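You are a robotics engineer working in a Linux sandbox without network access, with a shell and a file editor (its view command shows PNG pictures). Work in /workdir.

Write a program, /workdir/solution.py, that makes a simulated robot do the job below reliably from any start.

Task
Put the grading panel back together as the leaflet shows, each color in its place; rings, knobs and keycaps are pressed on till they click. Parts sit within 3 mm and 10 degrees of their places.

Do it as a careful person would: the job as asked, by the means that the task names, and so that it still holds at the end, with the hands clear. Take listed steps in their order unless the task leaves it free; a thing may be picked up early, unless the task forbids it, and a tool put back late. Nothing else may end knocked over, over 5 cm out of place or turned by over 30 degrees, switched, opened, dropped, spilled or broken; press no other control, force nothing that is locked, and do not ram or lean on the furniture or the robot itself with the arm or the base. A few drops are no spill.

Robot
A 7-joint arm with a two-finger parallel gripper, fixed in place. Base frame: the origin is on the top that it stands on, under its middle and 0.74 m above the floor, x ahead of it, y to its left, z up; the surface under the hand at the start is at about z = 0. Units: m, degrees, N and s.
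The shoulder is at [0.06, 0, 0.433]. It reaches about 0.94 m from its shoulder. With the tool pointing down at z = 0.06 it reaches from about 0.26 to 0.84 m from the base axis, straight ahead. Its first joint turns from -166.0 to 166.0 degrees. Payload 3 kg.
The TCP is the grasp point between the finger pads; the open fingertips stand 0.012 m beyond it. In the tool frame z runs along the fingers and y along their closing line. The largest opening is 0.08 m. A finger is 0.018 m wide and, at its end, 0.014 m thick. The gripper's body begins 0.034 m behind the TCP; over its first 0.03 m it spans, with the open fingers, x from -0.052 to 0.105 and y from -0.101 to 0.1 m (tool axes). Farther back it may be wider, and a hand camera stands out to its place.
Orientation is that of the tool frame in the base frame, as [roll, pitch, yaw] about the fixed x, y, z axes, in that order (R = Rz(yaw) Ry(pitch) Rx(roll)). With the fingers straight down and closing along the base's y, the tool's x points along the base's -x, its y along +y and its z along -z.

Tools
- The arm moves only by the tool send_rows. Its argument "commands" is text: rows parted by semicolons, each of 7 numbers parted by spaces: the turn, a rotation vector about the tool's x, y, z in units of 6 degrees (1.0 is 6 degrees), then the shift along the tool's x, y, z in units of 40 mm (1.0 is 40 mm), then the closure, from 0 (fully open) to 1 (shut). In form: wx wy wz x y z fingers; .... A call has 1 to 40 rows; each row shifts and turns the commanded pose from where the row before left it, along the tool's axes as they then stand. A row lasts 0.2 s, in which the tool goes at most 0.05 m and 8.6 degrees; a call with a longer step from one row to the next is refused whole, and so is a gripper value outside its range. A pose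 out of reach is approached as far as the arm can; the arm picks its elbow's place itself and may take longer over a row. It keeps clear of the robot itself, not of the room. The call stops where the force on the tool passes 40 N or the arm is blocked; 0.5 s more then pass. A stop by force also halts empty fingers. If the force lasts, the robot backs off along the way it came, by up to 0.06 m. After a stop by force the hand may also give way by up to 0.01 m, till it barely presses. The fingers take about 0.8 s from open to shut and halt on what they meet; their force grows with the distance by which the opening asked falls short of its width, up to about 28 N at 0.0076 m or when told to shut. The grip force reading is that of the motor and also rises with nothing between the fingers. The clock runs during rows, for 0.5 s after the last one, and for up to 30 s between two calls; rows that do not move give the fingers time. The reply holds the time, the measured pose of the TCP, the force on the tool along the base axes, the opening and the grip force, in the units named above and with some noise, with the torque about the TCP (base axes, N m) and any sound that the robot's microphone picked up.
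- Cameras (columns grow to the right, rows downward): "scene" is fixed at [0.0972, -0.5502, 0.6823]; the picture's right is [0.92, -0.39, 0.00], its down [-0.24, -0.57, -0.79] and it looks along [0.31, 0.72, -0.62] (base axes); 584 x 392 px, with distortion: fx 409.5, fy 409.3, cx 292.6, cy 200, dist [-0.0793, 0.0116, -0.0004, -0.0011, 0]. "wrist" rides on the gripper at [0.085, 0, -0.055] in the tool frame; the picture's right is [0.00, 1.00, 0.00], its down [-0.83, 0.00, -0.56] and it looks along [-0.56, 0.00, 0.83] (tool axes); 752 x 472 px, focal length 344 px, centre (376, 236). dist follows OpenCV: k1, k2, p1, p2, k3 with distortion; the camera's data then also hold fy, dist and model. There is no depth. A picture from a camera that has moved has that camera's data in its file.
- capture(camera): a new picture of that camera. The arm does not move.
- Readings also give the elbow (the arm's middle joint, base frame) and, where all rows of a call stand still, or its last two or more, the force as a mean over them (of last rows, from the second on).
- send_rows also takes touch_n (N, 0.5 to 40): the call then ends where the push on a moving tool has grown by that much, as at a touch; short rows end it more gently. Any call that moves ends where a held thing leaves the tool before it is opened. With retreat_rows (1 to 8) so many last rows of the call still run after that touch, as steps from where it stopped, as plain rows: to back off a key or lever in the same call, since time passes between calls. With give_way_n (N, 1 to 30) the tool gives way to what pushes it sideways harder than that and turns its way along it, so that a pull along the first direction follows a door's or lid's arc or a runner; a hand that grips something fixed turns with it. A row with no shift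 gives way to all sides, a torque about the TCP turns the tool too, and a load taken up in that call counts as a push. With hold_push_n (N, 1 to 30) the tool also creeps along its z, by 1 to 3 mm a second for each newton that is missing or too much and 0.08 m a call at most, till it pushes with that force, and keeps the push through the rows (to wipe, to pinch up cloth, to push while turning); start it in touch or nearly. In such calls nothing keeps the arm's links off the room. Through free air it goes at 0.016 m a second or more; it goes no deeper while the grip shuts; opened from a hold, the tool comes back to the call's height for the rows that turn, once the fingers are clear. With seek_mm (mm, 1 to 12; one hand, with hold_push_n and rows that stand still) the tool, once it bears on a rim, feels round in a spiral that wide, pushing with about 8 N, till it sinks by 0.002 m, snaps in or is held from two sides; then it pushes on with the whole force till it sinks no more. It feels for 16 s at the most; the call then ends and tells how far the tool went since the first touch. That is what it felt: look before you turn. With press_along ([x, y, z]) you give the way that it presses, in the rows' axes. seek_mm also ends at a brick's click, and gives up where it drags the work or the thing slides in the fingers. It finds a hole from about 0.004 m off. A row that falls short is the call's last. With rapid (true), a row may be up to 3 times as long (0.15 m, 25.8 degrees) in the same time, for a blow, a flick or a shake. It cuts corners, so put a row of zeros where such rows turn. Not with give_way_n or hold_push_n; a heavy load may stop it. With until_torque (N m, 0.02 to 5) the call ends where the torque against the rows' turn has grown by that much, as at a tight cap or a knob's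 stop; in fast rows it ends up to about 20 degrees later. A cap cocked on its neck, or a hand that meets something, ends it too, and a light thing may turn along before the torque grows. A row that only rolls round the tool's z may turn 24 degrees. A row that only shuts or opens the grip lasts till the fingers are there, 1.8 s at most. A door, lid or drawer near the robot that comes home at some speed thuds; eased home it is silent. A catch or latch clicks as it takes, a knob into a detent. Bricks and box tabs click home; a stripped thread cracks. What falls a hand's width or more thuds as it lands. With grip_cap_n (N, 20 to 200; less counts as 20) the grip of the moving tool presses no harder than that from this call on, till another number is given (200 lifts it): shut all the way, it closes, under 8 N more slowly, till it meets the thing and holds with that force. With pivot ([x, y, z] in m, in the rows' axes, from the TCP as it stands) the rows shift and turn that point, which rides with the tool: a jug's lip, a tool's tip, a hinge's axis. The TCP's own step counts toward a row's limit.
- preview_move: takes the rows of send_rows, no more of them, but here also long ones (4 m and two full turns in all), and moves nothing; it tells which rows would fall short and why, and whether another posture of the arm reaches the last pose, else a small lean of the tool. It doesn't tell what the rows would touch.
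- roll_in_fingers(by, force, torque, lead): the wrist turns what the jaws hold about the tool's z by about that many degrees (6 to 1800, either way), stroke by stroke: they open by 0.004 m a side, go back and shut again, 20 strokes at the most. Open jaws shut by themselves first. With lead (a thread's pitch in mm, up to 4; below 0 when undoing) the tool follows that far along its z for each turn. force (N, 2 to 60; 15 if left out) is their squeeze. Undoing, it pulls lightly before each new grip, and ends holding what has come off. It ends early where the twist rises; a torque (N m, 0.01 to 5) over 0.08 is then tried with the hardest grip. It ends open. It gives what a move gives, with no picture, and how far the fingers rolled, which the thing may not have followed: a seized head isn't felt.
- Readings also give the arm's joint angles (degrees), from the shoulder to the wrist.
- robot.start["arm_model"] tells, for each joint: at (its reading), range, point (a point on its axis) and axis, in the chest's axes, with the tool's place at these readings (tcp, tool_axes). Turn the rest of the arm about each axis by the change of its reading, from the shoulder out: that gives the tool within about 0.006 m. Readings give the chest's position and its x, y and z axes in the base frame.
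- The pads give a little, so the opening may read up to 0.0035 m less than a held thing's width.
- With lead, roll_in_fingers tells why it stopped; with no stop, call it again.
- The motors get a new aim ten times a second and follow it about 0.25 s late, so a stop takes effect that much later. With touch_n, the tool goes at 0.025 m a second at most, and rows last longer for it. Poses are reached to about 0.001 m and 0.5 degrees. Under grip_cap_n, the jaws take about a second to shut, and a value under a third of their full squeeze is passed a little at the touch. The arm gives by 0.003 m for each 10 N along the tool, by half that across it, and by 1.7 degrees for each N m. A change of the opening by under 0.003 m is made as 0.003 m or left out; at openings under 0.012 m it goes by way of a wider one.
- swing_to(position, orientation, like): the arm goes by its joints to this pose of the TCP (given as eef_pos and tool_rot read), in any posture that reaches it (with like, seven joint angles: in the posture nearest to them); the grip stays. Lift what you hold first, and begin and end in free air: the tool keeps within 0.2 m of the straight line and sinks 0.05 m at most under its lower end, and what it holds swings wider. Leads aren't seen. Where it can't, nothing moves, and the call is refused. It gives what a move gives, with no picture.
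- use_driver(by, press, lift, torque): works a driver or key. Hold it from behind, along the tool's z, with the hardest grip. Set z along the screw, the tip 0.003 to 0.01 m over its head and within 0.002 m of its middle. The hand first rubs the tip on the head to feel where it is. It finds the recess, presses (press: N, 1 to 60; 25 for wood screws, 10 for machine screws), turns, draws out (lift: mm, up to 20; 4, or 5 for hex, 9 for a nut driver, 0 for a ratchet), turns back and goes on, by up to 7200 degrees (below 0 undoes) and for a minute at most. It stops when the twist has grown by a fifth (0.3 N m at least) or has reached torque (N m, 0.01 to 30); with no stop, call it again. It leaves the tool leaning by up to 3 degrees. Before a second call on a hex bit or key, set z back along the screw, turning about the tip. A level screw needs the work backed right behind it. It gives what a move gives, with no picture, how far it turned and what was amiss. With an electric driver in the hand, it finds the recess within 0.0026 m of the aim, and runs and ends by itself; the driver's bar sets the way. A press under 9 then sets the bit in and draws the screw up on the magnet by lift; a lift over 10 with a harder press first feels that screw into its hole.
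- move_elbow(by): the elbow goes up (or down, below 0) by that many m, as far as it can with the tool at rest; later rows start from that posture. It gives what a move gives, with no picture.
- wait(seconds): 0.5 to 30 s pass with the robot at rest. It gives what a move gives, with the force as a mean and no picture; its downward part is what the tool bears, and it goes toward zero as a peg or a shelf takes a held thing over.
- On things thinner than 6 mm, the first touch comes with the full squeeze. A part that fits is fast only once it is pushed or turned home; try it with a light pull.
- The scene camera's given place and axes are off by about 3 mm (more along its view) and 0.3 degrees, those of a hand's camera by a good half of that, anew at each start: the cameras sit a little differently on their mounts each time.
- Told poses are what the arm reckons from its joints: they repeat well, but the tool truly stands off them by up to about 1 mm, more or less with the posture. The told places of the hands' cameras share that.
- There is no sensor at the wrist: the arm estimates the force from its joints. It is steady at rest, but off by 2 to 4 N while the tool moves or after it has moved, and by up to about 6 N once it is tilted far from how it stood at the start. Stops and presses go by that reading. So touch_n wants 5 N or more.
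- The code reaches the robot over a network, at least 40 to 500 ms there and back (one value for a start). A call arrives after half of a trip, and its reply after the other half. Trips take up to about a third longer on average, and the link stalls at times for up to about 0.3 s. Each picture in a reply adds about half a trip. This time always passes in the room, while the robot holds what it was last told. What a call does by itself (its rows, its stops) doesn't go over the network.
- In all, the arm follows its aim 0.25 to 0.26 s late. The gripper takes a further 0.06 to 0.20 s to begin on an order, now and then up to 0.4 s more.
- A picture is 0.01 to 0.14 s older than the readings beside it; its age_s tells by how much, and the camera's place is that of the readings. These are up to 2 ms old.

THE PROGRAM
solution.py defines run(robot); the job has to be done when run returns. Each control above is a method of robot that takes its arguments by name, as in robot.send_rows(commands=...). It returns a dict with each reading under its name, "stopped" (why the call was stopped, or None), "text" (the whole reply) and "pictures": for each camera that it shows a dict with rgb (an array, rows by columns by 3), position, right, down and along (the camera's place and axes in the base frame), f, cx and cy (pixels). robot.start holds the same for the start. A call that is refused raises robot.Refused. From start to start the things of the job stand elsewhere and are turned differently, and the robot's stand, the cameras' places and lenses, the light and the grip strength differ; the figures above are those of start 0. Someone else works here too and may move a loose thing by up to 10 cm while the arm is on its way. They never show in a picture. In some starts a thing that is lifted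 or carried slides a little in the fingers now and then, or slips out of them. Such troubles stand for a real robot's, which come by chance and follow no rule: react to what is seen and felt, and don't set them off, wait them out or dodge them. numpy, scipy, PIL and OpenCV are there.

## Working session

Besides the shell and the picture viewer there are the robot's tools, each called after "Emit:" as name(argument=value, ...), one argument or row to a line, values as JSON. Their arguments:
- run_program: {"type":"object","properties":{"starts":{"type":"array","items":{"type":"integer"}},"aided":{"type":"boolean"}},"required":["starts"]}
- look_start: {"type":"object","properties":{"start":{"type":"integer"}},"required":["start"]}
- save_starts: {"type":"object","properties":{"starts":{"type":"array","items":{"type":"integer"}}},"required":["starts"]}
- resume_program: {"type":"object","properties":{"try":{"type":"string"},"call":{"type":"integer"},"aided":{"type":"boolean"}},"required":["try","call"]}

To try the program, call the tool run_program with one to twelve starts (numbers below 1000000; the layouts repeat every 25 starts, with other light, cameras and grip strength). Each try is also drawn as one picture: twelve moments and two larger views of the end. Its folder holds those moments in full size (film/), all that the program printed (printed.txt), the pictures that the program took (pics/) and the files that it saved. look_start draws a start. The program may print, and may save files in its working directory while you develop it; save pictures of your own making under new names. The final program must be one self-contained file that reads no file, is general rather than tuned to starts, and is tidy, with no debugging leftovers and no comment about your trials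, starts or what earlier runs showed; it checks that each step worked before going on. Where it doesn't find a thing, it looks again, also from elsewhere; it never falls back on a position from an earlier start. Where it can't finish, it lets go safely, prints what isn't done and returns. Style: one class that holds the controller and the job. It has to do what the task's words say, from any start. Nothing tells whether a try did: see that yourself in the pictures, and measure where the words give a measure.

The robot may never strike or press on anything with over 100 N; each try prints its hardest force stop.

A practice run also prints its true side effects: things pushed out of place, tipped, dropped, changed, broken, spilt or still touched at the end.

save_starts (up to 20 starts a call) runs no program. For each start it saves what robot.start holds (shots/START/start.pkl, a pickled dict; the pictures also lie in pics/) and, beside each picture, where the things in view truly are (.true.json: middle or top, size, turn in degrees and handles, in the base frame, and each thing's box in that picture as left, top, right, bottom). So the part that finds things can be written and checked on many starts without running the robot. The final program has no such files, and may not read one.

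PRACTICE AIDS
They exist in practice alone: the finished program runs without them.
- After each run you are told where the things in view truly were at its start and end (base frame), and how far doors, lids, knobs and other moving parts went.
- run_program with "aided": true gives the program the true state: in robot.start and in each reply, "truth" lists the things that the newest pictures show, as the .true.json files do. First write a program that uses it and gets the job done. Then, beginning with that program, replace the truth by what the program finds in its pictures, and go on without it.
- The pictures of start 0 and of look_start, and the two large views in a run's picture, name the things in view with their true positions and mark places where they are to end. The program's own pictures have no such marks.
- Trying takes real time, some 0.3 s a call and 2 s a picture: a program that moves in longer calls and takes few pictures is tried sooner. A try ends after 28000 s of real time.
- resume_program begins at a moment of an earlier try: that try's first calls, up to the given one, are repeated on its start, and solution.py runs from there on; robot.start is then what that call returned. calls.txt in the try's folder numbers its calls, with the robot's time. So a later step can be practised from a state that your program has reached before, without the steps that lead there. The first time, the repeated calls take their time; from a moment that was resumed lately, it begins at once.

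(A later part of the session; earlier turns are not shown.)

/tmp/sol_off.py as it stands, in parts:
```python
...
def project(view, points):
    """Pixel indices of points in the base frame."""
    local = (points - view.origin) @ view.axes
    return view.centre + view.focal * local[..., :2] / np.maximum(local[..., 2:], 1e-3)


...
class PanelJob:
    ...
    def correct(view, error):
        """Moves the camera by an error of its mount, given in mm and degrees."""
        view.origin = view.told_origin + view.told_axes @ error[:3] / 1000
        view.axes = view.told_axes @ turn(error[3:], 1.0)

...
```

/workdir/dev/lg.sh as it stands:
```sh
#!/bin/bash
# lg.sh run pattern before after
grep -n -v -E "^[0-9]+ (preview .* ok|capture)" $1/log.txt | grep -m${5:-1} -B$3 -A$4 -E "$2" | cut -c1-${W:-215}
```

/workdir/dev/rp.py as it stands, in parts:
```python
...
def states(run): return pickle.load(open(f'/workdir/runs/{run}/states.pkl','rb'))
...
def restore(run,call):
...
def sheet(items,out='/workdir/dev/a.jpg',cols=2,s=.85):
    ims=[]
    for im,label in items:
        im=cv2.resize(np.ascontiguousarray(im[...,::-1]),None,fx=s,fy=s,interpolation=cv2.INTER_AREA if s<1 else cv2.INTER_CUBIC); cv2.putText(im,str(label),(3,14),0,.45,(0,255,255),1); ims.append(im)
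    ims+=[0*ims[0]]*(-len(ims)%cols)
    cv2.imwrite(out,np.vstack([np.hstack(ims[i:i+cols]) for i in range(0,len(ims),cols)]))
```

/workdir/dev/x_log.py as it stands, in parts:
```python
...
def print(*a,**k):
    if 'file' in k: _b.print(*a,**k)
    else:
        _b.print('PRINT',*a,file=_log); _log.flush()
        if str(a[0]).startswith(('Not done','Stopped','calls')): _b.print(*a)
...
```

Emit:
run_program(
  starts=[50,51,52,53,55,57,60,62,67,68,70,71],
  aided=true,
)

```text
start 50: the program ran to its end; ended at 659 s after 495 calls; force stops 0; side effects: none; picture: runs/014_start50/film.png
truly, at the start (base frame, m): grading panel middle [0.342, 0.256, 0.019], turned 98.0 degrees; black trackball middle [0.295, 0.49, 0.022], turned 90.0 degrees; grey trackball middle [0.38, 0.49, 0.022], turned 90.0 degrees; white trackball middle [0.21, 0.49, 0.022], turned 90.0 degrees; trackball ring middle [0.217, 0.632, 0.011], turned -107.0 degrees; trackball ring middle [0.295, 0.59, 0.011], turned 90.0 degrees; trackball ring middle [0.38, 0.59, 0.011], turned 90.0 degrees; red knob middle [0.284, 0.019, 0.014], turned 90.0 degrees; green knob middle [0.283, -0.121, 0.014], turned 90.0 degrees; blue knob middle [0.334, -0.051, 0.014], turned 90.0 degrees; white knob middle [0.184, -0.05, 0.014], turned 90.0 degrees; white knob middle [0.234, -0.051, 0.014], turned 90.0 degrees; white knob middle [0.384, 0.019, 0.014], turned 90.0 degrees; yellow keycap middle [0.183, -0.12, 0.012], turned -99.0 degrees; yellow keycap middle [0.334, 0.019, 0.012], turned -90.0 degrees; teal keycap middle [0.234, 0.019, 0.012], turned -81.0 degrees
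truly, at the end (base frame, m): grading panel middle [0.341, 0.256, 0.019], turned 99.0 degrees; black trackball middle [0.4, 0.171, 0.029], turned 64.0 degrees; grey trackball middle [0.386, 0.263, 0.029], turned 79.0 degrees; white trackball middle [0.372, 0.354, 0.029], turned 58.0 degrees; trackball ring middle [0.386, 0.262, 0.033], turned -137.0 degrees; trackball ring middle [0.4, 0.172, 0.033], turned 91.0 degrees; trackball ring middle [0.372, 0.353, 0.033], turned 75.0 degrees; red knob middle [0.29, 0.132, 0.038], turned 120.0 degrees; green knob middle [0.284, 0.177, 0.038], turned 179.0 degrees; blue knob middle [0.277, 0.223, 0.038], turned 166.0 degrees; white knob middle [0.256, 0.359, 0.038], turned 165.0 degrees; white knob middle [0.263, 0.314, 0.038], turned 164.0 degrees; white knob middle [0.27, 0.268, 0.038], turned 150.0 degrees; yellow keycap middle [0.332, 0.171, 0.037], turned -171.0 degrees; yellow keycap middle [0.337, 0.138, 0.037], turned 9.0 degrees; teal keycap middle [0.322, 0.236, 0.037], turned 8.0 degrees
calls 495 pics 96 real 734 s

start 51: the program ran to its end; ended at 599 s after 446 calls; force stops 1, the hardest at 40 N; side effects: none; picture: runs/014_start51/film.png
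truly, at the start (base frame, m): grading panel middle [0.284, 0.163, 0.019], turned -90.0 degrees; black trackball middle [0.295, 0.39, 0.022], turned 90.0 degrees; grey trackball middle [0.38, 0.39, 0.022], turned 90.0 degrees; white trackball middle [0.21, 0.39, 0.022], turned 90.0 degrees; trackball ring middle [0.002, 0.416, 0.007], turned -95.0 degrees; trackball ring middle [0.295, 0.49, 0.011], turned 90.0 degrees; trackball ring middle [0.38, 0.49, 0.011], turned 90.0 degrees; red knob middle [0.285, -0.08, 0.014], turned 91.0 degrees; green knob middle [0.288, -0.22, 0.014], turned 91.0 degrees; blue knob middle [0.337, -0.149, 0.014], turned 91.0 degrees; white knob middle [0.187, -0.152, 0.014], turned 91.0 degrees; white knob middle [0.237, -0.151, 0.014], turned 91.0 degrees; white knob middle [0.385, -0.078, 0.014], turned 91.0 degrees; yellow keycap middle [0.188, -0.222, 0.012], turned -98.0 degrees; yellow keycap middle [0.335, -0.079, 0.012], turned -89.0 degrees; teal keycap middle [0.235, -0.081, 0.012], turned -80.0 degrees
truly, at the end (base frame, m): grading panel middle [0.284, 0.16, 0.019], turned -90.0 degrees; black trackball middle [0.239, 0.253, 0.029], turned 90.0 degrees; grey trackball middle [0.239, 0.161, 0.029], turned 86.0 degrees; white trackball middle [0.239, 0.069, 0.029], turned 25.0 degrees; trackball ring middle [0.239, 0.068, 0.033], turned 179.0 degrees; trackball ring middle [0.238, 0.16, 0.033], turned 89.0 degrees; trackball ring middle [0.238, 0.252, 0.033], turned 89.0 degrees; red knob middle [0.352, 0.276, 0.038], turned 151.0 degrees; green knob middle [0.352, 0.23, 0.038], turned -180.0 degrees; blue knob middle [0.352, 0.184, 0.038], turned 150.0 degrees; white knob middle [0.352, 0.138, 0.038], turned -134.0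 degrees; white knob middle [0.353, 0.092, 0.038], turned -179.0 degrees; white knob middle [0.353, 0.046, 0.038], turned 122.0 degrees; yellow keycap middle [0.305, 0.276, 0.037], turned 1.0 degrees; yellow keycap middle [0.305, 0.243, 0.037], turned 1.0 degrees; teal keycap middle [0.305, 0.21, 0.037], turned 0.0 degrees
calls 446 pics 80 real 680 s

start 52: the program ran to its end; ended at 555 s after 447 calls; force stops 0; side effects: none; picture: runs/014_start52/film.png
truly, at the start (base frame, m): grading panel middle [0.227, 0.36, 0.019], turned -160.0 degrees; black trackball middle [0.306, 0.576, 0.022], turned 91.0 degrees; grey trackball middle [0.391, 0.577, 0.022], turned 91.0 degrees; white trackball middle [0.221, 0.575, 0.022], turned 91.0 degrees; trackball ring middle [0.081, 0.599, 0.007], turned -3.0 degrees; trackball ring middle [0.305, 0.676, 0.011], turned 91.0 degrees; trackball ring middle [0.39, 0.677, 0.011], turned 91.0 degrees; red knob middle [0.283, 0.123, 0.014], turned 91.0 degrees; green knob middle [0.286, -0.017, 0.014], turned 91.0 degrees; blue knob middle [0.335, 0.054, 0.014], turned 91.0 degrees; white knob middle [0.185, 0.051, 0.014], turned 91.0 degrees; white knob middle [0.235, 0.052, 0.014], turned 91.0 degrees; white knob middle [0.383, 0.124, 0.014], turned 91.0 degrees; yellow keycap middle [0.333, 0.124, 0.012], turned -89.0 degrees; teal keycap middle [0.233, 0.122, 0.012], turned -80.0 degrees; teal keycap middle [0.385, 0.054, 0.012], turned -98.0 degrees
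truly, at the end (base frame, m): grading panel middle [0.227, 0.36, 0.019], turned -161.0 degrees; black trackball middle [0.298, 0.434, 0.029], turned 83.0 degrees; grey trackball middle [0.211, 0.404, 0.029], turned 102.0 degrees; white trackball middle [0.125, 0.373, 0.029], turned 91.0 degrees; trackball ring middle [0.125, 0.373, 0.033], turned -18.0 degrees; trackball ring middle [0.211, 0.403, 0.033], turned 120.0 degrees; trackball ring middle [0.298, 0.434, 0.033], turned 90.0 degrees; red knob middle [0.358, 0.334, 0.038], turned 107.0 degrees; green knob middle [0.315, 0.319, 0.038], turned 139.0 degrees; blue knob middle [0.271, 0.304, 0.038], turned 136.0 degrees; white knob middle [0.228, 0.288, 0.038], turned 136.0 degrees; white knob middle [0.184, 0.273, 0.038], turned 135.0 degrees; white knob middle [0.141, 0.258, 0.038], turned 136.0 degrees; yellow keycap middle [0.343, 0.379, 0.037], turned -70.0 degrees; yellow keycap middle [0.312, 0.368, 0.037], turned -71.0 degrees; teal keycap middle [0.28, 0.357, 0.037], turned 109.0 degrees
calls 447 pics 79 real 644 s

start 53: the program ran to its end; ended at 742 s after 447 calls; force stops 0; side effects: none; picture: runs/014_start53/film.png
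truly, at the start (base frame, m): grading panel middle [0.42, -0.052, 0.019], turned 47.0 degrees; black trackball middle [0.555, 0.138, 0.022], turned 45.0 degrees; grey trackball middle [0.615, 0.078, 0.022], turned 45.0 degrees; white trackball middle [0.495, 0.198, 0.022], turned 45.0 degrees; trackball ring middle [0.602, 0.293, 0.011], turned -124.0 degrees; trackball ring middle [0.626, 0.208, 0.011], turned 45.0 degrees; trackball ring middle [0.686, 0.148, 0.011], turned 45.0 degrees; red knob middle [0.24, -0.182, 0.014], turned 47.0 degrees; green knob middle [0.145, -0.285, 0.014], turned 47.0 degrees; blue knob middle [0.229, -0.267, 0.014], turned 47.0 degrees; white knob middle [0.119, -0.166, 0.014], turned 47.0 degrees; white knob middle [0.155, -0.2, 0.014], turned 47.0 degrees; white knob middle [0.313, -0.25, 0.014], turned 47.0 degrees; yellow keycap middle [0.071, -0.217, 0.012], turned -142.0 degrees; yellow keycap middle [0.276, -0.216, 0.012], turned -133.0 degrees; teal keycap middle [0.203, -0.148, 0.012], turned -124.0 degrees
truly, at the end (base frame, m): grading panel middle [0.418, -0.052, 0.019], turned 47.0 degrees; black trackball middle [0.389, -0.151, 0.029], turned 1.0 degrees; grey trackball middle [0.452, -0.083, 0.029], turned 16.0 degrees; white trackball middle [0.514, -0.016, 0.029], turned 17.0 degrees; trackball ring middle [0.452, -0.083, 0.033], turned -169.0 degrees; trackball ring middle [0.389, -0.151, 0.033], turned 30.0 degrees; trackball ring middle [0.515, -0.016, 0.033], turned 31.0 degrees; red knob middle [0.29, -0.09, 0.038], turned 93.0 degrees; green knob middle [0.321, -0.056, 0.038], turned 122.0 degrees; blue knob middle [0.353, -0.023, 0.038], turned 108.0 degrees; white knob middle [0.447, 0.078, 0.038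], turned 107.0 degrees; white knob middle [0.416, 0.045, 0.038], turned 78.0 degrees; white knob middle [0.384, 0.011, 0.038], turned 93.0 degrees; yellow keycap middle [0.347, -0.098, 0.037], turned -43.0 degrees; yellow keycap middle [0.324, -0.122, 0.037], turned -43.0 degrees; teal keycap middle [0.392, -0.05, 0.037], turned 137.0 degrees
calls 447 pics 83 real 748 s

start 55: the program ran to its end; ended at 679 s after 438 calls; force stops 1, the hardest at 40 N; side effects: none; picture: runs/014_start55/film.png
truly, at the start (base frame, m): grading panel middle [0.243, 0.397, 0.019], turned -92.0 degrees; black trackball middle [0.285, 0.638, 0.022], turned 89.0 degrees; grey trackball middle [0.37, 0.636, 0.022], turned 89.0 degrees; white trackball middle [0.201, 0.639, 0.022], turned 89.0 degrees; trackball ring middle [0.201, 0.762, 0.011], turned 74.0 degrees; trackball ring middle [0.287, 0.738, 0.011], turned 89.0 degrees; trackball ring middle [0.372, 0.736, 0.011], turned 89.0 degrees; red knob middle [0.295, 0.175, 0.014], turned 90.0 degrees; green knob middle [0.295, 0.035, 0.014], turned 90.0 degrees; blue knob middle [0.345, 0.105, 0.014], turned 90.0 degrees; white knob middle [0.195, 0.105, 0.014], turned 90.0 degrees; white knob middle [0.245, 0.105, 0.014], turned 90.0 degrees; white knob middle [0.395, 0.175, 0.014], turned 90.0 degrees; yellow keycap middle [0.195, 0.035, 0.012], turned -99.0 degrees; yellow keycap middle [0.345, 0.175, 0.012], turned -90.0 degrees; teal keycap middle [0.245, 0.175, 0.012], turned -81.0 degrees
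truly, at the end (base frame, m): grading panel middle [0.242, 0.396, 0.019], turned -92.0 degrees; black trackball middle [0.199, 0.49, 0.029], turned 89.0 degrees; grey trackball middle [0.196, 0.398, 0.029], turned 104.0 degrees; white trackball middle [0.193, 0.306, 0.029], turned 104.0 degrees; trackball ring middle [0.196, 0.398, 0.033], turned -49.0 degrees; trackball ring middle [0.193, 0.306, 0.033], turned 179.0 degrees; trackball ring middle [0.199, 0.49, 0.033], turned -76.0 degrees; red knob middle [0.314, 0.509, 0.038], turned 120.0 degrees; green knob middle [0.312, 0.463, 0.038], turned 105.0 degrees; blue knob middle [0.311, 0.417, 0.038], turned 132.0 degrees; white knob middle [0.309, 0.371, 0.038], turned 135.0 degrees; white knob middle [0.308, 0.325, 0.038], turned 105.0 degrees; white knob middle [0.306, 0.279, 0.038], turned 106.0 degrees; yellow keycap middle [0.267, 0.511, 0.037], turned 178.0 degrees; yellow keycap middle [0.266, 0.478, 0.037], turned -2.0 degrees; teal keycap middle [0.265, 0.445, 0.037], turned 178.0 degrees
calls 438 pics 79 real 735 s

start 57: the program ran to its end; ended at 563 s after 406 calls; force stops 0; side effects: none; picture: runs/014_start57/film.png
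truly, at the start (base frame, m): grading panel middle [0.509, 0.072, 0.019], turned -42.0 degrees; black trackball middle [0.688, 0.277, 0.022], turned 50.0 degrees; grey trackball middle [0.753, 0.222, 0.022], turned 50.0 degrees; white trackball middle [0.624, 0.332, 0.022], turned 50.0 degrees; trackball ring middle [0.654, 0.5, 0.007], turned 101.0 degrees; trackball ring middle [0.753, 0.353, 0.011], turned 50.0 degrees; trackball ring middle [0.818, 0.298, 0.011], turned 50.0 degrees; red knob middle [0.373, -0.045, 0.014], turned 48.0 degrees; green knob middle [0.28, -0.149, 0.014], turned 48.0 degrees; blue knob middle [0.364, -0.13, 0.014], turned 48.0 degrees; white knob middle [0.252, -0.031, 0.014], turned 48.0 degrees; white knob middle [0.29, -0.064, 0.014], turned 48.0 degrees; white knob middle [0.448, -0.112, 0.014], turned 48.0 degrees; yellow keycap middle [0.206, -0.083, 0.012], turned -141.0 degrees; yellow keycap middle [0.411, -0.078, 0.012], turned -132.0 degrees; teal keycap middle [0.336, -0.012, 0.012], turned -123.0 degrees
truly, at the end (base frame, m): grading panel middle [0.507, 0.071, 0.019], turned -42.0 degrees; black trackball middle [0.408, 0.098, 0.029], turned 35.0 degrees; grey trackball middle [0.476, 0.036, 0.029], turned 38.0 degrees; white trackball middle [0.545, -0.025, 0.029], turned 25.0 degrees; trackball ring middle [0.408, 0.098, 0.033], turned 178.0 degrees; trackball ring middle [0.477, 0.037, 0.033], turned -103.0 degrees; trackball ring middle [0.545, -0.025, 0.033], turned -132.0 degrees; red knob middle [0.467, 0.198, 0.038], turned 93.0 degrees; green knob middle [0.501, 0.168, 0.038], turned -1.0 degrees; blue knob middle [0.535, 0.137, 0.038], turned 79.0 degrees; white knob middle [0.638, 0.045, 0.038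], turned 63.0 degrees; white knob middle [0.604, 0.076, 0.038], turned 64.0 degrees; white knob middle [0.57, 0.106, 0.038], turned 63.0 degrees; yellow keycap middle [0.46, 0.142, 0.037], turned 49.0 degrees; yellow keycap middle [0.435, 0.164, 0.037], turned -132.0 degrees; teal keycap middle [0.509, 0.098, 0.037], turned -131.0 degrees
calls 406 pics 82 real 722 s

start 60: the program ran to its end; ended at 594 s after 421 calls; force stops 1, the hardest at 40 N; side effects: none; picture: runs/014_start60/film.png
truly, at the start (base frame, m): grading panel middle [0.401, -0.276, 0.019], turned 179.0 degrees; black trackball middle [0.639, -0.294, 0.022], turned -2.0 degrees; grey trackball middle [0.636, -0.378, 0.022], turned -2.0 degrees; white trackball middle [0.642, -0.209, 0.022], turned -2.0 degrees; trackball ring middle [0.665, -0.048, 0.007], turned -6.0 degrees; trackball ring middle [0.739, -0.297, 0.011], turned -2.0 degrees; trackball ring middle [0.736, -0.382, 0.011], turned -2.0 degrees; red knob middle [0.175, -0.295, 0.014], turned 0.0 degrees; green knob middle [0.035, -0.295, 0.014], turned 0.0 degrees; blue knob middle [0.105, -0.345, 0.014], turned 0.0 degrees; white knob middle [0.105, -0.195, 0.014], turned 0.0 degrees; white knob middle [0.105, -0.245, 0.014], turned 0.0 degrees; white knob middle [0.175, -0.395, 0.014], turned 0.0 degrees; yellow keycap middle [0.035, -0.195, 0.012], turned 171.0 degrees; yellow keycap middle [0.175, -0.345, 0.012], turned 180.0 degrees; teal keycap middle [0.175, -0.245, 0.012], turned -171.0 degrees
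truly, at the end (base frame, m): grading panel middle [0.401, -0.275, 0.019], turned 179.0 degrees; black trackball middle [0.494, -0.23, 0.029], turned -1.0 degrees; grey trackball middle [0.401, -0.229, 0.029], turned -7.0 degrees; white trackball middle [0.309, -0.228, 0.029], turned -21.0 degrees; trackball ring middle [0.309, -0.227, 0.033], turned -53.0 degrees; trackball ring middle [0.401, -0.229, 0.033], turned 14.0 degrees; trackball ring middle [0.493, -0.23, 0.033], turned -128.0 degrees; red knob middle [0.515, -0.344, 0.038], turned 45.0 degrees; green knob middle [0.469, -0.343, 0.038], turned 0.0 degrees; blue knob middle [0.423, -0.343, 0.038], turned 54.0 degrees; white knob middle [0.377, -0.342, 0.038], turned 0.0 degrees; white knob middle [0.331, -0.342, 0.038], turned 23.0 degrees; white knob middle [0.285, -0.341, 0.038], turned 15.0 degrees; yellow keycap middle [0.516, -0.297, 0.037], turned -91.0 degrees; yellow keycap middle [0.483, -0.297, 0.037], turned 179.0 degrees; teal keycap middle [0.45, -0.296, 0.037], turned -91.0 degrees
calls 421 pics 82 real 634 s

start 62: the program ran to its end; ended at 654 s after 470 calls; force stops 0; side effects: none; picture: runs/014_start62/film.png
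truly, at the start (base frame, m): grading panel middle [0.356, -0.011, 0.019], turned 149.0 degrees; black trackball middle [0.551, 0.122, 0.022], turned 45.0 degrees; grey trackball middle [0.611, 0.062, 0.022], turned 45.0 degrees; white trackball middle [0.49, 0.181, 0.022], turned 45.0 degrees; trackball ring middle [0.469, 0.325, 0.007], turned 48.0 degrees; trackball ring middle [0.621, 0.193, 0.011], turned 45.0 degrees; trackball ring middle [0.682, 0.133, 0.011], turned 45.0 degrees; red knob middle [0.242, -0.183, 0.014], turned 41.0 degrees; green knob middle [0.137, -0.275, 0.014], turned 41.0 degrees; blue knob middle [0.222, -0.267, 0.014], turned 41.0 degrees; white knob middle [0.124, -0.154, 0.014], turned 41.0 degrees; white knob middle [0.156, -0.191, 0.014], turned 41.0 degrees; white knob middle [0.308, -0.258, 0.014], turned 41.0 degrees; yellow keycap middle [0.071, -0.2, 0.012], turned -148.0 degrees; yellow keycap middle [0.275, -0.221, 0.012], turned -139.0 degrees; teal keycap middle [0.209, -0.145, 0.012], turned -130.0 degrees
truly, at the end (base frame, m): grading panel middle [0.356, -0.01, 0.019], turned 149.0 degrees; black trackball middle [0.459, -0.019, 0.029], turned 31.0 degrees; grey trackball middle [0.38, 0.029, 0.029], turned 46.0 degrees; white trackball middle [0.302, 0.077, 0.029], turned 27.0 degrees; trackball ring middle [0.301, 0.077, 0.033], turned 19.0 degrees; trackball ring middle [0.38, 0.029, 0.033], turned 45.0 degrees; trackball ring middle [0.459, -0.018, 0.033], turned 31.0 degrees; red knob middle [0.42, -0.128, 0.038], turned 87.0 degrees; green knob middle [0.38, -0.104, 0.038], turned 101.0 degrees; blue knob middle [0.341, -0.08, 0.038], turned 87.0 degrees; white knob middle [0.302, -0.057, 0.038], turned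 86.0 degrees; white knob middle [0.262, -0.033, 0.038], turned 56.0 degrees; white knob middle [0.223, -0.009, 0.038], turned -94.0 degrees; yellow keycap middle [0.444, -0.088, 0.037], turned -120.0 degrees; yellow keycap middle [0.416, -0.071, 0.037], turned -121.0 degrees; teal keycap middle [0.388, -0.054, 0.037], turned 60.0 degrees
calls 470 pics 79 real 793 s

start 67: the program ran to its end; ended at 604 s after 404 calls; force stops 0; side effects: none; picture: runs/014_start67/film.png
truly, at the start (base frame, m): grading panel middle [0.254, 0.41, 0.019], turned 24.0 degrees; black trackball middle [0.302, 0.636, 0.022], turned 88.0 degrees; grey trackball middle [0.387, 0.633, 0.022], turned 88.0 degrees; white trackball middle [0.217, 0.639, 0.022], turned 88.0 degrees; trackball ring middle [0.081, 0.693, 0.007], turned 0.0 degrees; trackball ring middle [0.306, 0.736, 0.011], turned 88.0 degrees; trackball ring middle [0.391, 0.733, 0.011], turned 88.0 degrees; red knob middle [0.278, 0.186, 0.014], turned 91.0 degrees; green knob middle [0.28, 0.046, 0.014], turned 91.0 degrees; blue knob middle [0.329, 0.117, 0.014], turned 91.0 degrees; white knob middle [0.179, 0.115, 0.014], turned 91.0 degrees; white knob middle [0.229, 0.116, 0.014], turned 91.0 degrees; white knob middle [0.378, 0.188, 0.014], turned 91.0 degrees; yellow keycap middle [0.18, 0.045, 0.012], turned -98.0 degrees; yellow keycap middle [0.328, 0.187, 0.012], turned -89.0 degrees; teal keycap middle [0.228, 0.186, 0.012], turned -80.0 degrees
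truly, at the end (base frame, m): grading panel middle [0.254, 0.408, 0.019], turned 24.0 degrees; black trackball middle [0.189, 0.329, 0.029], turned 94.0 degrees; grey trackball middle [0.273, 0.366, 0.029], turned 86.0 degrees; white trackball middle [0.357, 0.403, 0.029], turned 78.0 degrees; trackball ring middle [0.189, 0.329, 0.033], turned 0.0 degrees; trackball ring middle [0.273, 0.366, 0.033], turned -44.0 degrees; trackball ring middle [0.357, 0.403, 0.033], turned -92.0 degrees; red knob middle [0.122, 0.424, 0.038], turned 121.0 degrees; green knob middle [0.164, 0.443, 0.038], turned 151.0 degrees; blue knob middle [0.206, 0.461, 0.038], turned 124.0 degrees; white knob middle [0.332, 0.517, 0.038], turned 151.0 degrees; white knob middle [0.29, 0.498, 0.038], turned 122.0 degrees; white knob middle [0.248, 0.48, 0.038], turned 122.0 degrees; yellow keycap middle [0.17, 0.394, 0.037], turned -67.0 degrees; yellow keycap middle [0.14, 0.381, 0.037], turned -66.0 degrees; teal keycap middle [0.231, 0.421, 0.037], turned 114.0 degrees
calls 404 pics 74 real 741 s

start 68: the program ran to its end; ended at 596 s after 443 calls; force stops 0; side effects: none; picture: runs/014_start68/film.png
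truly, at the start (base frame, m): grading panel middle [0.363, -0.003, 0.019], turned -128.0 degrees; black trackball middle [0.555, 0.138, 0.022], turned 45.0 degrees; grey trackball middle [0.615, 0.078, 0.022], turned 45.0 degrees; white trackball middle [0.495, 0.198, 0.022], turned 45.0 degrees; trackball ring middle [0.419, 0.357, 0.007], turned 122.0 degrees; trackball ring middle [0.626, 0.208, 0.011], turned 45.0 degrees; trackball ring middle [0.686, 0.148, 0.011], turned 45.0 degrees; red knob middle [0.227, -0.185, 0.014], turned 44.0 degrees; green knob middle [0.126, -0.282, 0.014], turned 44.0 degrees; blue knob middle [0.211, -0.27, 0.014], turned 44.0 degrees; white knob middle [0.107, -0.161, 0.014], turned 44.0 degrees; white knob middle [0.142, -0.197, 0.014], turned 44.0 degrees; white knob middle [0.296, -0.258, 0.014], turned 44.0 degrees; yellow keycap middle [0.057, -0.21, 0.012], turned -145.0 degrees; yellow keycap middle [0.261, -0.221, 0.012], turned -136.0 degrees; teal keycap middle [0.192, -0.149, 0.012], turned -127.0 degrees
truly, at the end (base frame, m): grading panel middle [0.362, -0.003, 0.019], turned -128.0 degrees; black trackball middle [0.383, 0.098, 0.029], turned 42.0 degrees; grey trackball middle [0.326, 0.025, 0.029], turned 30.0 degrees; white trackball middle [0.269, -0.048, 0.029], turned -7.0 degrees; trackball ring middle [0.269, -0.047, 0.033], turned 61.0 degrees; trackball ring middle [0.326, 0.025, 0.033], turned 45.0 degrees; trackball ring middle [0.382, 0.098, 0.033], turned 45.0 degrees; red knob middle [0.486, 0.045, 0.038], turned 132.0 degrees; green knob middle [0.458, 0.009, 0.038], turned 133.0 degrees; blue knob middle [0.429, -0.027, 0.038], turned 103.0 degrees; white knob middle [0.401, -0.063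, 0.038], turned 133.0 degrees; white knob middle [0.373, -0.099, 0.038], turned 73.0 degrees; white knob middle [0.344, -0.136, 0.038], turned 58.0 degrees; yellow keycap middle [0.45, 0.075, 0.037], turned -38.0 degrees; yellow keycap middle [0.429, 0.049, 0.037], turned -38.0 degrees; teal keycap middle [0.409, 0.023, 0.037], turned 142.0 degrees
calls 443 pics 76 real 687 s

start 70: the program ran to its end; ended at 647 s after 505 calls; force stops 2, the hardest at 40 N; side effects: none; picture: runs/014_start70/film.png
truly, at the start (base frame, m): grading panel middle [0.218, 0.321, 0.019], turned -165.0 degrees; black trackball middle [0.308, 0.536, 0.022], turned 90.0 degrees; grey trackball middle [0.393, 0.535, 0.022], turned 90.0 degrees; white trackball middle [0.223, 0.536, 0.022], turned 90.0 degrees; trackball ring middle [0.019, 0.614, 0.007], turned -51.0 degrees; trackball ring middle [0.309, 0.636, 0.011], turned 90.0 degrees; trackball ring middle [0.394, 0.635, 0.011], turned 90.0 degrees; red knob middle [0.288, 0.123, 0.014], turned 90.0 degrees; green knob middle [0.289, -0.017, 0.014], turned 90.0 degrees; blue knob middle [0.338, 0.054, 0.014], turned 90.0 degrees; white knob middle [0.188, 0.053, 0.014], turned 90.0 degrees; white knob middle [0.238, 0.053, 0.014], turned 90.0 degrees; white knob middle [0.388, 0.124, 0.014], turned 90.0 degrees; yellow keycap middle [0.338, 0.124, 0.012], turned -90.0 degrees; teal keycap middle [0.238, 0.123, 0.012], turned -81.0 degrees; teal keycap middle [0.388, 0.054, 0.012], turned -99.0 degrees
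truly, at the end (base frame, m): grading panel middle [0.217, 0.322, 0.019], turned -165.0 degrees; black trackball middle [0.294, 0.389, 0.029], turned 90.0 degrees; grey trackball middle [0.206, 0.366, 0.029], turned 104.0 degrees; white trackball middle [0.117, 0.343, 0.029], turned 92.0 degrees; trackball ring middle [0.117, 0.343, 0.033], turned -61.0 degrees; trackball ring middle [0.206, 0.366, 0.033], turned 120.0 degrees; trackball ring middle [0.294, 0.39, 0.033], turned 90.0 degrees; red knob middle [0.346, 0.285, 0.038], turned 106.0 degrees; green knob middle [0.301, 0.274, 0.038], turned 135.0 degrees; blue knob middle [0.257, 0.262, 0.038], turned 135.0 degrees; white knob middle [0.168, 0.238, 0.038], turned 76.0 degrees; white knob middle [0.213, 0.25, 0.038], turned 61.0 degrees; yellow keycap middle [0.334, 0.331, 0.037], turned -76.0 degrees; yellow keycap middle [0.302, 0.323, 0.037], turned -75.0 degrees; teal keycap middle [0.271, 0.314, 0.037], turned 105.0 degrees; teal keycap middle [0.239, 0.306, 0.037], turned -75.0 degrees
Not done: a white knob is not on its seat.
calls 505 pics 93 real 752 s

start 71: the program ran to its end; ended at 643 s after 399 calls; force stops 0; side effects: none; picture: runs/014_start71/film.png
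truly, at the start (base frame, m): grading panel middle [0.311, 0.406, 0.019], turned -10.0 degrees; black trackball middle [0.286, 0.648, 0.022], turned 78.0 degrees; grey trackball middle [0.369, 0.63, 0.022], turned 78.0 degrees; white trackball middle [0.203, 0.666, 0.022], turned 78.0 degrees; trackball ring middle [0.224, 0.764, 0.011], turned 78.0 degrees; trackball ring middle [0.307, 0.746, 0.011], turned 78.0 degrees; trackball ring middle [0.39, 0.727, 0.011], turned 78.0 degrees; red knob middle [0.295, 0.225, 0.014], turned 90.0 degrees; green knob middle [0.295, 0.085, 0.014], turned 90.0 degrees; blue knob middle [0.345, 0.155, 0.014], turned 90.0 degrees; white knob middle [0.195, 0.155, 0.014], turned 90.0 degrees; white knob middle [0.245, 0.155, 0.014], turned 90.0 degrees; white knob middle [0.395, 0.225, 0.014], turned 90.0 degrees; yellow keycap middle [0.195, 0.085, 0.012], turned -99.0 degrees; yellow keycap middle [0.345, 0.225, 0.012], turned -90.0 degrees; teal keycap middle [0.245, 0.225, 0.012], turned -81.0 degrees
truly, at the end (base frame, m): grading panel middle [0.31, 0.405, 0.019], turned -10.0 degrees; black trackball middle [0.211, 0.376, 0.029], turned 77.0 degrees; grey trackball middle [0.302, 0.36, 0.029], turned 77.0 degrees; white trackball middle [0.392, 0.343, 0.029], turned 49.0 degrees; trackball ring middle [0.211, 0.375, 0.033], turned -42.0 degrees; trackball ring middle [0.302, 0.359, 0.033], turned -57.0 degrees; trackball ring middle [0.392, 0.343, 0.033], turned -101.0 degrees; red knob middle [0.209, 0.492, 0.038], turned 120.0 degrees; green knob middle [0.254, 0.484, 0.038], turned 105.0 degrees; blue knob middle [0.299, 0.476, 0.038], turned 91.0 degrees; white knob middle [0.435, 0.451, 0.038], turned -79.0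 degrees; white knob middle [0.39, 0.459, 0.038], turned 90.0 degrees; white knob middle [0.344, 0.467, 0.038], turned 91.0 degrees; yellow keycap middle [0.232, 0.44, 0.037], turned -101.0 degrees; yellow keycap middle [0.2, 0.446, 0.037], turned -100.0 degrees; teal keycap middle [0.265, 0.434, 0.037], turned 80.0 degrees
calls 399 pics 79 real 766 s
```

```bash
cd /workdir; cp -r src src_v2; for d in runs/014_*; do echo "$d: $(grep -E '^PRINT|^!! (refind|draw|pull)|^-- set_down' $d/log.txt | grep -v calls | sed 's/PRINT //' | sort | uniq -c | awk '{$1=$1};1' | tr '\n' ';')"; done; grep -h "TRUTH new" runs/014_*/log.txt | grep -v "ball.*0.029\]" ; for d in runs/014_*; do grep -H -B2 -A1 "passed its limit" $d/log.txt | cut -c1-250; done
```

```text
runs/014_start50: 2 -- set_down;
runs/014_start51: 1 purple keycap: the part is no longer where it was seen;
runs/014_start52: 2 -- set_down;
runs/014_start53: 1 purple keycap: the fingers did not close on the part as they should;
runs/014_start55: 2 green knob: the hand met something on its way to the part;1 purple keycap: no grip on the part is in reach;1 yellow keycap: the hand met something on its way to the part;
runs/014_start57: 1 green knob: the part is no longer where it was seen;
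runs/014_start60: 1 green knob: the part is no longer where it was seen;2 purple keycap: the hand met something on its way to the part;
runs/014_start62: 1 -- set_down;
runs/014_start67: 1 -- set_down;
runs/014_start68: 1 -- set_down;
runs/014_start70: 15 !! draw panel;1 !! refind panel;2 -- set_down;1 Not done: a white knob is not on its seat.;14 white knob: the seat is out of reach;
runs/014_start71: 1 teal keycap: the part is not between the fingers;
   TRUTH new white knob [0.284, -0.121, 0.014] 74.0 0
   TRUTH new white knob [0.283, 0.124, 0.014] 106.0 0
   TRUTH new yellow keycap [0.385, 0.056, 0.012] -81.0 0
   TRUTH new green knob [0.335, -0.143, 0.014] 44.0 0
   TRUTH new green knob [0.063, -0.284, 0.014] 0.0 0
   TRUTH new white knob [0.394, 0.636, 0.014] 136.0 0
   TRUTH new yellow keycap [0.389, 0.055, 0.012] -81.0 0
runs/014_start51/log.txt-108 send_rows 2 {} t 155.3 [240.9, 68.3, 58.6] [179.8, -19.7, -165.1] F [1.5, 0.1, -0.6] op 0.0561 36.7 J [8, 28, 0, 168, -35, 3, 29]  
runs/014_start51/log.txt-109 send_rows 12 {'touch_n': 6} t 157.8 [240.0, 69.5, 47.9] [179.8, -19.7, -165.1] F [2.6, -0.2, -1.9] op 0.0561 36.8 J [11, 31, -2, 167, -35, 1, 29] stopped in row 10: the force on the tool changed by as much as was asked; t
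runs/014_start51/log.txt:110 send_rows 10 {'hold_push_n': 22, 'press_along': [-0.34, -0.0, 0.94]} t 159.1 [240.4, 69.2, 42.3] [179.8, -19.6, -165.0] F [1.9, 1.7, -3.0] op 0.0555 37.2 J [12, 33, -3, 166, -35, 0, 29] stopped in row 3: the force on the 
runs/014_start51/log.txt-111 send_rows 1 {} t 160.4 [240.4, 69.3, 43.2] [179.7, -19.6, -165.1] F [1.7, -0.1, -0.9] op 0.0636 0.0 J [11, 33, -3, 166, -35, 0, 29]  {'stops so far': '1, the hardest at 40 N'}
runs/014_start55/log.txt-37 send_rows 2 {} t 56.5 [200.5, 490.0, 62.1] [-179.9, -0.1, -104.9] F [-0.5, -1.1, -0.7] op 0.0326 27.3 J [68, 38, 3, 129, -11, 12, 7]  
runs/014_start55/log.txt-38 send_rows 14 {'touch_n': 6} t 60.0 [200.3, 490.4, 43.0] [-179.9, -0.1, -104.9] F [-0.6, -0.7, -0.3] op 0.0326 27.2 J [69, 42, 3, 127, -11, 10, 7]  
runs/014_start55/log.txt:39 send_rows 1 {} t 61.2 [200.3, 490.2, 43.0] [-180.0, -0.1, -104.9] F [0.0, -0.5, 0.4] op 0.0396 0.5 J [68, 42, 3, 127, -11, 10, 7] stopped in row 1: the force on the tool passed its limit at 40 N (the readings are from afte
runs/014_start55/log.txt-40 send_rows 3 {} t 62.5 [200.5, 490.6, 102.7] [-179.9, 0.0, -104.9] F [-1.1, -1.6, -0.8] op 0.0396 0.0 J [66, 32, 5, 131, -10, 16, 6]  {'stops so far': '1, the hardest at 40 N'}
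runs/014_start60/log.txt-97 send_rows 2 {} t 130.9 [309.1, -226.9, 56.1] [-179.9, 0.1, 135.2] F [-0.4, 0.1, -1.1] op 0.057 26.5 J [-41, 32, -1, 158, -3, -10, 5]  
runs/014_start60/log.txt-98 send_rows 12 {'touch_n': 6} t 133.2 [309.0, -228.1, 46.9] [-179.8, 0.1, 135.1] F [-2.5, -2.9, -1.9] op 0.057 26.6 J [-41, 34, -1, 157, -3, -11, 5] stopped in row 8: the force on the tool changed by as much as was asked; th
runs/014_start60/log.txt:99 send_rows 10 {'hold_push_n': 22, 'press_along': [0.0, 0.0, 1.0]} t 134.4 [309.2, -228.5, 42.2] [-179.6, 0.0, 135.2] F [-0.4, -0.8, -2.7] op 0.0568 26.5 J [-41, 35, -1, 156, -3, -12, 5] stopped in row 4: the force on the to
runs/014_start60/log.txt-100 send_rows 1 {} t 135.5 [309.5, -228.7, 43.0] [-180.0, 0.4, 135.2] F [0.0, -0.5, -1.8] op 0.0638 0.1 J [-41, 35, -1, 156, -3, -12, 5]  {'stops so far': '1, the hardest at 40 N'}
runs/014_start70/log.txt-59 send_rows 2 {} t 80.2 [205.9, 366.3, 63.2] [-179.8, 0.1, -105.0] F [0.5, -0.6, -0.7] op 0.0322 43.0 J [66, 32, -1, 149, -15, -2, 5]  
runs/014_start70/log.txt-60 send_rows 2 {} t 81.3 [206.3, 366.5, 63.0] [179.9, -0.3, -104.9] F [-0.4, 0.0, -1.5] op 0.0322 43.2 J [65, 32, 0, 149, -15, -1, 5]  
runs/014_start70/log.txt:61 send_rows 14 {'touch_n': 6} t 84.8 [206.8, 366.8, 43.5] [179.9, -0.3, -105.0] F [0.1, 0.2, -0.3] op 0.0322 42.6 J [66, 36, -1, 147, -15, -3, 5] stopped in row 14: the force on the tool passed its limit at 40 N (the reading
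runs/014_start70/log.txt-62 send_rows 1 {} t 86.6 [206.8, 366.8, 43.6] [179.9, -0.3, -105.0] F [0.2, 0.3, 0.1] op 0.0403 0.0 J [66, 36, -1, 147, -15, -3, 5]  {'stops so far': '1, the hardest at 40 N'}
--
runs/014_start70/log.txt-201 send_rows 3 {'touch_n': 10} t 271.4 [206.7, 366.6, 43.1] [179.9, 0.1, -105.2] F [0.7, 0.4, 0.4] op 0.0722 0.0 J [65, 36, -2, 147, -23, -3, 12]  {'stops so far': '1, the hardest at 40 N'}
runs/014_start70/log.txt-202 send_rows 1 {} t 273.2 [206.3, 366.7, 43.2] [179.9, 0.1, -105.1] F [-1.1, 3.0, 0.3] op 0.0553 42.5 J [65, 36, -2, 147, -23, -4, 12]  {'stops so far': '1, the hardest at 40 N'}
runs/014_start70/log.txt:203 send_rows 11 {} t 274.6 [206.3, 367.8, 43.1] [179.9, -0.5, -105.1] F [0.2, 0.1, 1.1] op 0.0553 43.2 J [65, 36, -1, 146, -23, -2, 12] stopped in row 4: the force on the tool passed its limit at 40 N (the readings are from 
runs/014_start70/log.txt-204 send_rows 1 {} t 276.2 [206.3, 367.8, 43.1] [179.9, -0.5, -105.1] F [-0.2, 1.1, 0.8] op 0.0612 0.0 J [65, 36, -1, 146, -23, -2, 12]  {'stops so far': '2, the hardest at 40 N'}
```

```bash
cd /workdir; dev/lg.sh runs/014_start70 "draw panel" 6 14; grep -h "done True \[" runs/014_*/log.txt | awk '{printf "%s %s ", $3,$4} NR%3==0{print ""}'; grep -h -B30 "held.* L " runs/014_*/log.txt | grep -E "^-- pick ball|held" | grep -A1 "pick ball" | grep -v "^--$" | sed -E 's/.*pick ball ([a-z]+).*/\1/; s/.* L //' | paste - - | sort
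```

```text
281:193 send_rows 15 {'touch_n': 6} t 256.5 [346.9, 285.8, 45.2] [-179.9, -0.1, -134.8] F [-0.7, 0.9, 2.6] op 0.0169 42.5 J [43, 36, -1, 146, -14, -2, 11] stopped in row 14: the force on the tool changed by as much 
282:194 send_rows 5 {'hold_push_n': 20, 'press_along': [-0.0, 0.0, 1.0], 'seek_mm': 4} t 262.6 [346.8, 284.9, 44.1] [179.7, 0.3, -134.9] F [-0.6, 1.3, 1.2] op 0.0169 42.9 J [42, 36, 0, 146, -14, -3, 11] stopped in r
283:195 send_rows 1 {} t 263.6 [346.8, 284.9, 44.0] [179.7, 0.3, -134.9] F [-0.1, 1.0, 0.4] op 0.0239 0.0 J [42, 36, 0, 146, -14, -3, 11]  {'stops so far': '1, the hardest at 40 N'}
284:196 send_rows 3 {} t 264.9 [346.8, 284.1, 103.8] [179.7, 0.3, -134.8] F [0.7, 0.6, -0.7] op 0.0239 0.0 J [38, 24, 3, 151, -14, 4, 10]  {'stops so far': '1, the hardest at 40 N'}
285:   done True 
286:=== FILL knob white (0.11475, 0.06705) [125.3, 226.2, 38.3]
287:!! draw panel
290:199 send_rows 6 {} t 267.9 [206.5, 366.7, 102.9] [-180.0, 0.1, -105.1] F [0.8, -0.3, -0.5] op 0.0722 0.1 J [59, 24, 3, 152, -22, 3, 10]  {'stops so far': '1, the hardest at 40 N'}
292:   panel True [218.48, 321.03, -0.23, 194.9]
293:201 send_rows 3 {'touch_n': 10} t 271.4 [206.7, 366.6, 43.1] [179.9, 0.1, -105.2] F [0.7, 0.4, 0.4] op 0.0722 0.0 J [65, 36, -2, 147, -23, -3, 12]  {'stops so far': '1, the hardest at 40 N'}
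294:202 send_rows 1 {} t 273.2 [206.3, 366.7, 43.2] [179.9, 0.1, -105.1] F [-1.1, 3.0, 0.3] op 0.0553 42.5 J [65, 36, -2, 147, -23, -4, 12]  {'stops so far': '1, the hardest at 40 N'}
295:203 send_rows 11 {} t 274.6 [206.3, 367.8, 43.1] [179.9, -0.5, -105.1] F [0.2, 0.1, 1.1] op 0.0553 43.2 J [65, 36, -1, 146, -23, -2, 12] stopped in row 4: the force on the tool passed its limit at 40 N (the read
296:204 send_rows 1 {} t 276.2 [206.3, 367.8, 43.1] [179.9, -0.5, -105.1] F [-0.2, 1.1, 0.8] op 0.0612 0.0 J [65, 36, -1, 146, -23, -2, 12]  {'stops so far': '2, the hardest at 40 N'}
297:205 send_rows 3 {} t 277.5 [207.0, 368.1, 102.7] [-180.0, -0.5, -105.1] F [0.0, 0.9, -0.4] op 0.0612 0.2 J [58, 24, 4, 151, -22, 5, 10]  {'stops so far': '2, the hardest at 40 N'}
298:!! refind panel
300:207 send_rows 7 {} t 279.8 [209.8, 304.8, 189.7] [-179.9, -11.9, -116.1] F [1.0, 0.7, 0.4] op 0.0612 0.1 J [43, 1, 20, 159, -1, 31, 1]  {'stops so far': '2, the hardest at 40 N'}
302:   panel True [218.78, 321.36, 0.27, 194.83]
306:-- pick knob white [387.1, 124.9, 13.5] pose [387.1, 124.9, 21.0] yaw 195 twist 174 lean 0
307:212 send_rows 12 {} t 286.1 [387.0, 124.5, 80.7] [-180.0, -0.1, -164.9] F [0.1, -0.6, -0.7] op 0.0322 0.1 J [20, 26, 0, 158, 0, -5, 5]  {'stops so far': '2, the hardest at 40 N'}
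309:   note 23 sure 11 missing []
310:214 send_rows 3 {'touch_n': 10} t 289.9 [387.6, 125.2, 21.0] [-180.0, -0.1, -164.8] F [0.9, -0.7, -0.2] op 0.0322 0.0 J [20, 40, 0, 152, 0, -12, 5]  {'stops so far': '2, the hardest at 40 N'}
[0.9, 0.77] [0.89, 1.66] [0.89, 3.01] 
[0.78, 0.62] [0.95, 1.34] [0.92, 2.29] 
[0.97, 0.7] [0.99, 1.52] [0.99, 2.55] 
[0.95, 0.69] [0.98, 1.73] [0.98, 2.89] 
[0.91, 0.59] [0.97, 1.4] [0.97, 2.39] 
[0.67, 0.69] [0.94, 1.69] [0.94, 2.92] 
[0.88, 0.78] [0.95, 1.69] [0.95, 2.97] 
[0.96, 0.72] [0.97, 1.61] [0.94, 2.62] 
[0.93, 0.58] [0.97, 1.51] [0.98, 2.55] 
[0.79, 0.63] [0.94, 1.48] [0.99, 2.54] 
[0.89, 0.62] [0.94, 1.48] [0.92, 2.61] 
[0.76, 0.59] [0.97, 1.42] [0.97, 2.83] 
black	[0.3, 0.35, 0.27, 0.31, 0.35, 0.26]
black	[0.3, 0.39, 0.27, 0.38, 0.25, 0.27]
black	[0.31, 0.31, 0.28, 0.29, 0.29, 0.27]
black	[0.31, 0.34, 0.3, 0.26, 0.33, 0.35]
black	[0.32, 0.28, 0.34, 0.27, 0.28, 0.26]
black	[0.32, 0.34, 0.28, 0.25, 0.27, 0.28]
black	[0.32, 0.35, 0.28, 0.27, 0.32, 0.37]
black	[0.32, 0.36, 0.27, 0.41, 0.26, 0.32]
black	[0.33, 0.37, 0.3, 0.37, 0.27, 0.34]
black	[0.33, 0.43, 0.33, 0.27, 0.28, 0.29]
black	[0.34, 0.34, 0.29, 0.27]
black	[0.39, 0.39, 0.29, 0.31, 0.4]
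grey	[0.79, 0.79, 0.79, 0.68, 0.69, 0.72]
grey	[0.82, 0.86, 0.77, 0.75, 0.94]
grey	[0.83, 0.9, 0.7, 0.8, 0.85, 0.89]
grey	[0.83, 0.95, 0.87, 0.79]
grey	[0.84, 0.75, 0.83, 0.72, 0.74, 0.73]
grey	[0.84, 0.97, 0.89, 0.74, 0.79, 0.85]
grey	[0.87, 0.88, 0.88, 0.72, 0.78, 0.76]
grey	[0.87, 0.94, 0.79, 0.91, 0.96]
grey	[0.87, 0.98, 0.92, 0.77, 0.88, 0.79]
grey	[0.9, 0.95, 0.92, 0.7, 0.8, 0.86]
grey	[0.96, 0.86, 0.84, 0.75, 0.96, 0.73]
grey	[0.96, 0.91, 0.8, 0.84, 0.87]
white	[1.33, 1.18, 1.37, 1.35, 1.25, 1.3]
white	[1.36, 1.09, 1.37, 1.21, 1.29]
white	[1.36, 1.1, 1.39, 1.3, 1.33, 1.25]
white	[1.37, 1.2, 1.29, 1.36, 1.23, 1.3]
white	[1.38, 1.12, 1.39, 1.26]
white	[1.38, 1.14, 1.45, 1.32, 1.31, 1.43]
white	[1.39, 1.17, 1.37, 1.25, 1.37, 1.17]
white	[1.39, 1.47, 1.33, 1.38, 1.2, 1.45]
white	[1.41, 1.15, 1.38, 1.25, 1.41]
white	[1.42, 1.13, 1.41, 1.26, 1.37, 1.27]
white	[1.43, 1.1, 1.47, 1.31, 1.39, 1.26]
white	[1.45, 1.14, 1.5, 1.43, 1.28, 1.31]
```

```bash
cd /workdir; cat > dev/t18.py <<'EOF'
from rp import *
run='014_start70'; S=states(run); items=[]
C=np.array([0.15,0.225,0.10])
for s in S:
    J,v,_=restore(run,s['call']); J.correct(v,S[-1]['err'])
    d=(C-v.origin)@v.axes; p=project(v,C)
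    if d[2]>0 and 60<p[0]<690 and 50<p[1]<420: items.append((np.linalg.norm(d),s['call'],v,p))
items.sort(key=lambda x:x[0]); print([(round(a,2),c) for a,c,_,_ in items])
out=[]
for a,c,v,p in [items[i] for i in (0,1,3,5)]:
    im=cv2.resize(v.rgb,None,fx=2,fy=2,interpolation=cv2.INTER_CUBIC)
    im=np.uint8(255*(im/255.)**.6)
    for z in (.07,.1):
        for q in project(v,np.vstack([np.linspace((.15,.225,z),(.15,.1,z),26),np.linspace((.15,.225,z),(.025,.225,z),26)])): cv2.circle(im,tuple(np.round(q*2+.5).astype(int)),1,(0,255,0),-1)
    x,y=(p*2).astype(int); x=np.clip(x,300,1504-300); y=np.clip(y,200,944-200)
    out.append((im[y-200:y+200,x-300:x+300],c))
sheet(out,s=1)
EOF
cd dev; python3 t18.py
```

```text
[(np.float64(0.07), 414), (np.float64(0.07), 277), (np.float64(0.09), 258), (np.float64(0.09), 454), (np.float64(0.1), 435), (np.float64(0.2), 3), (np.float64(0.22), 9), (np.float64(0.31), 505), (np.float64(0.33), 16), (np.float64(0.35), 18), (np.float64(0.41), 24)]
```

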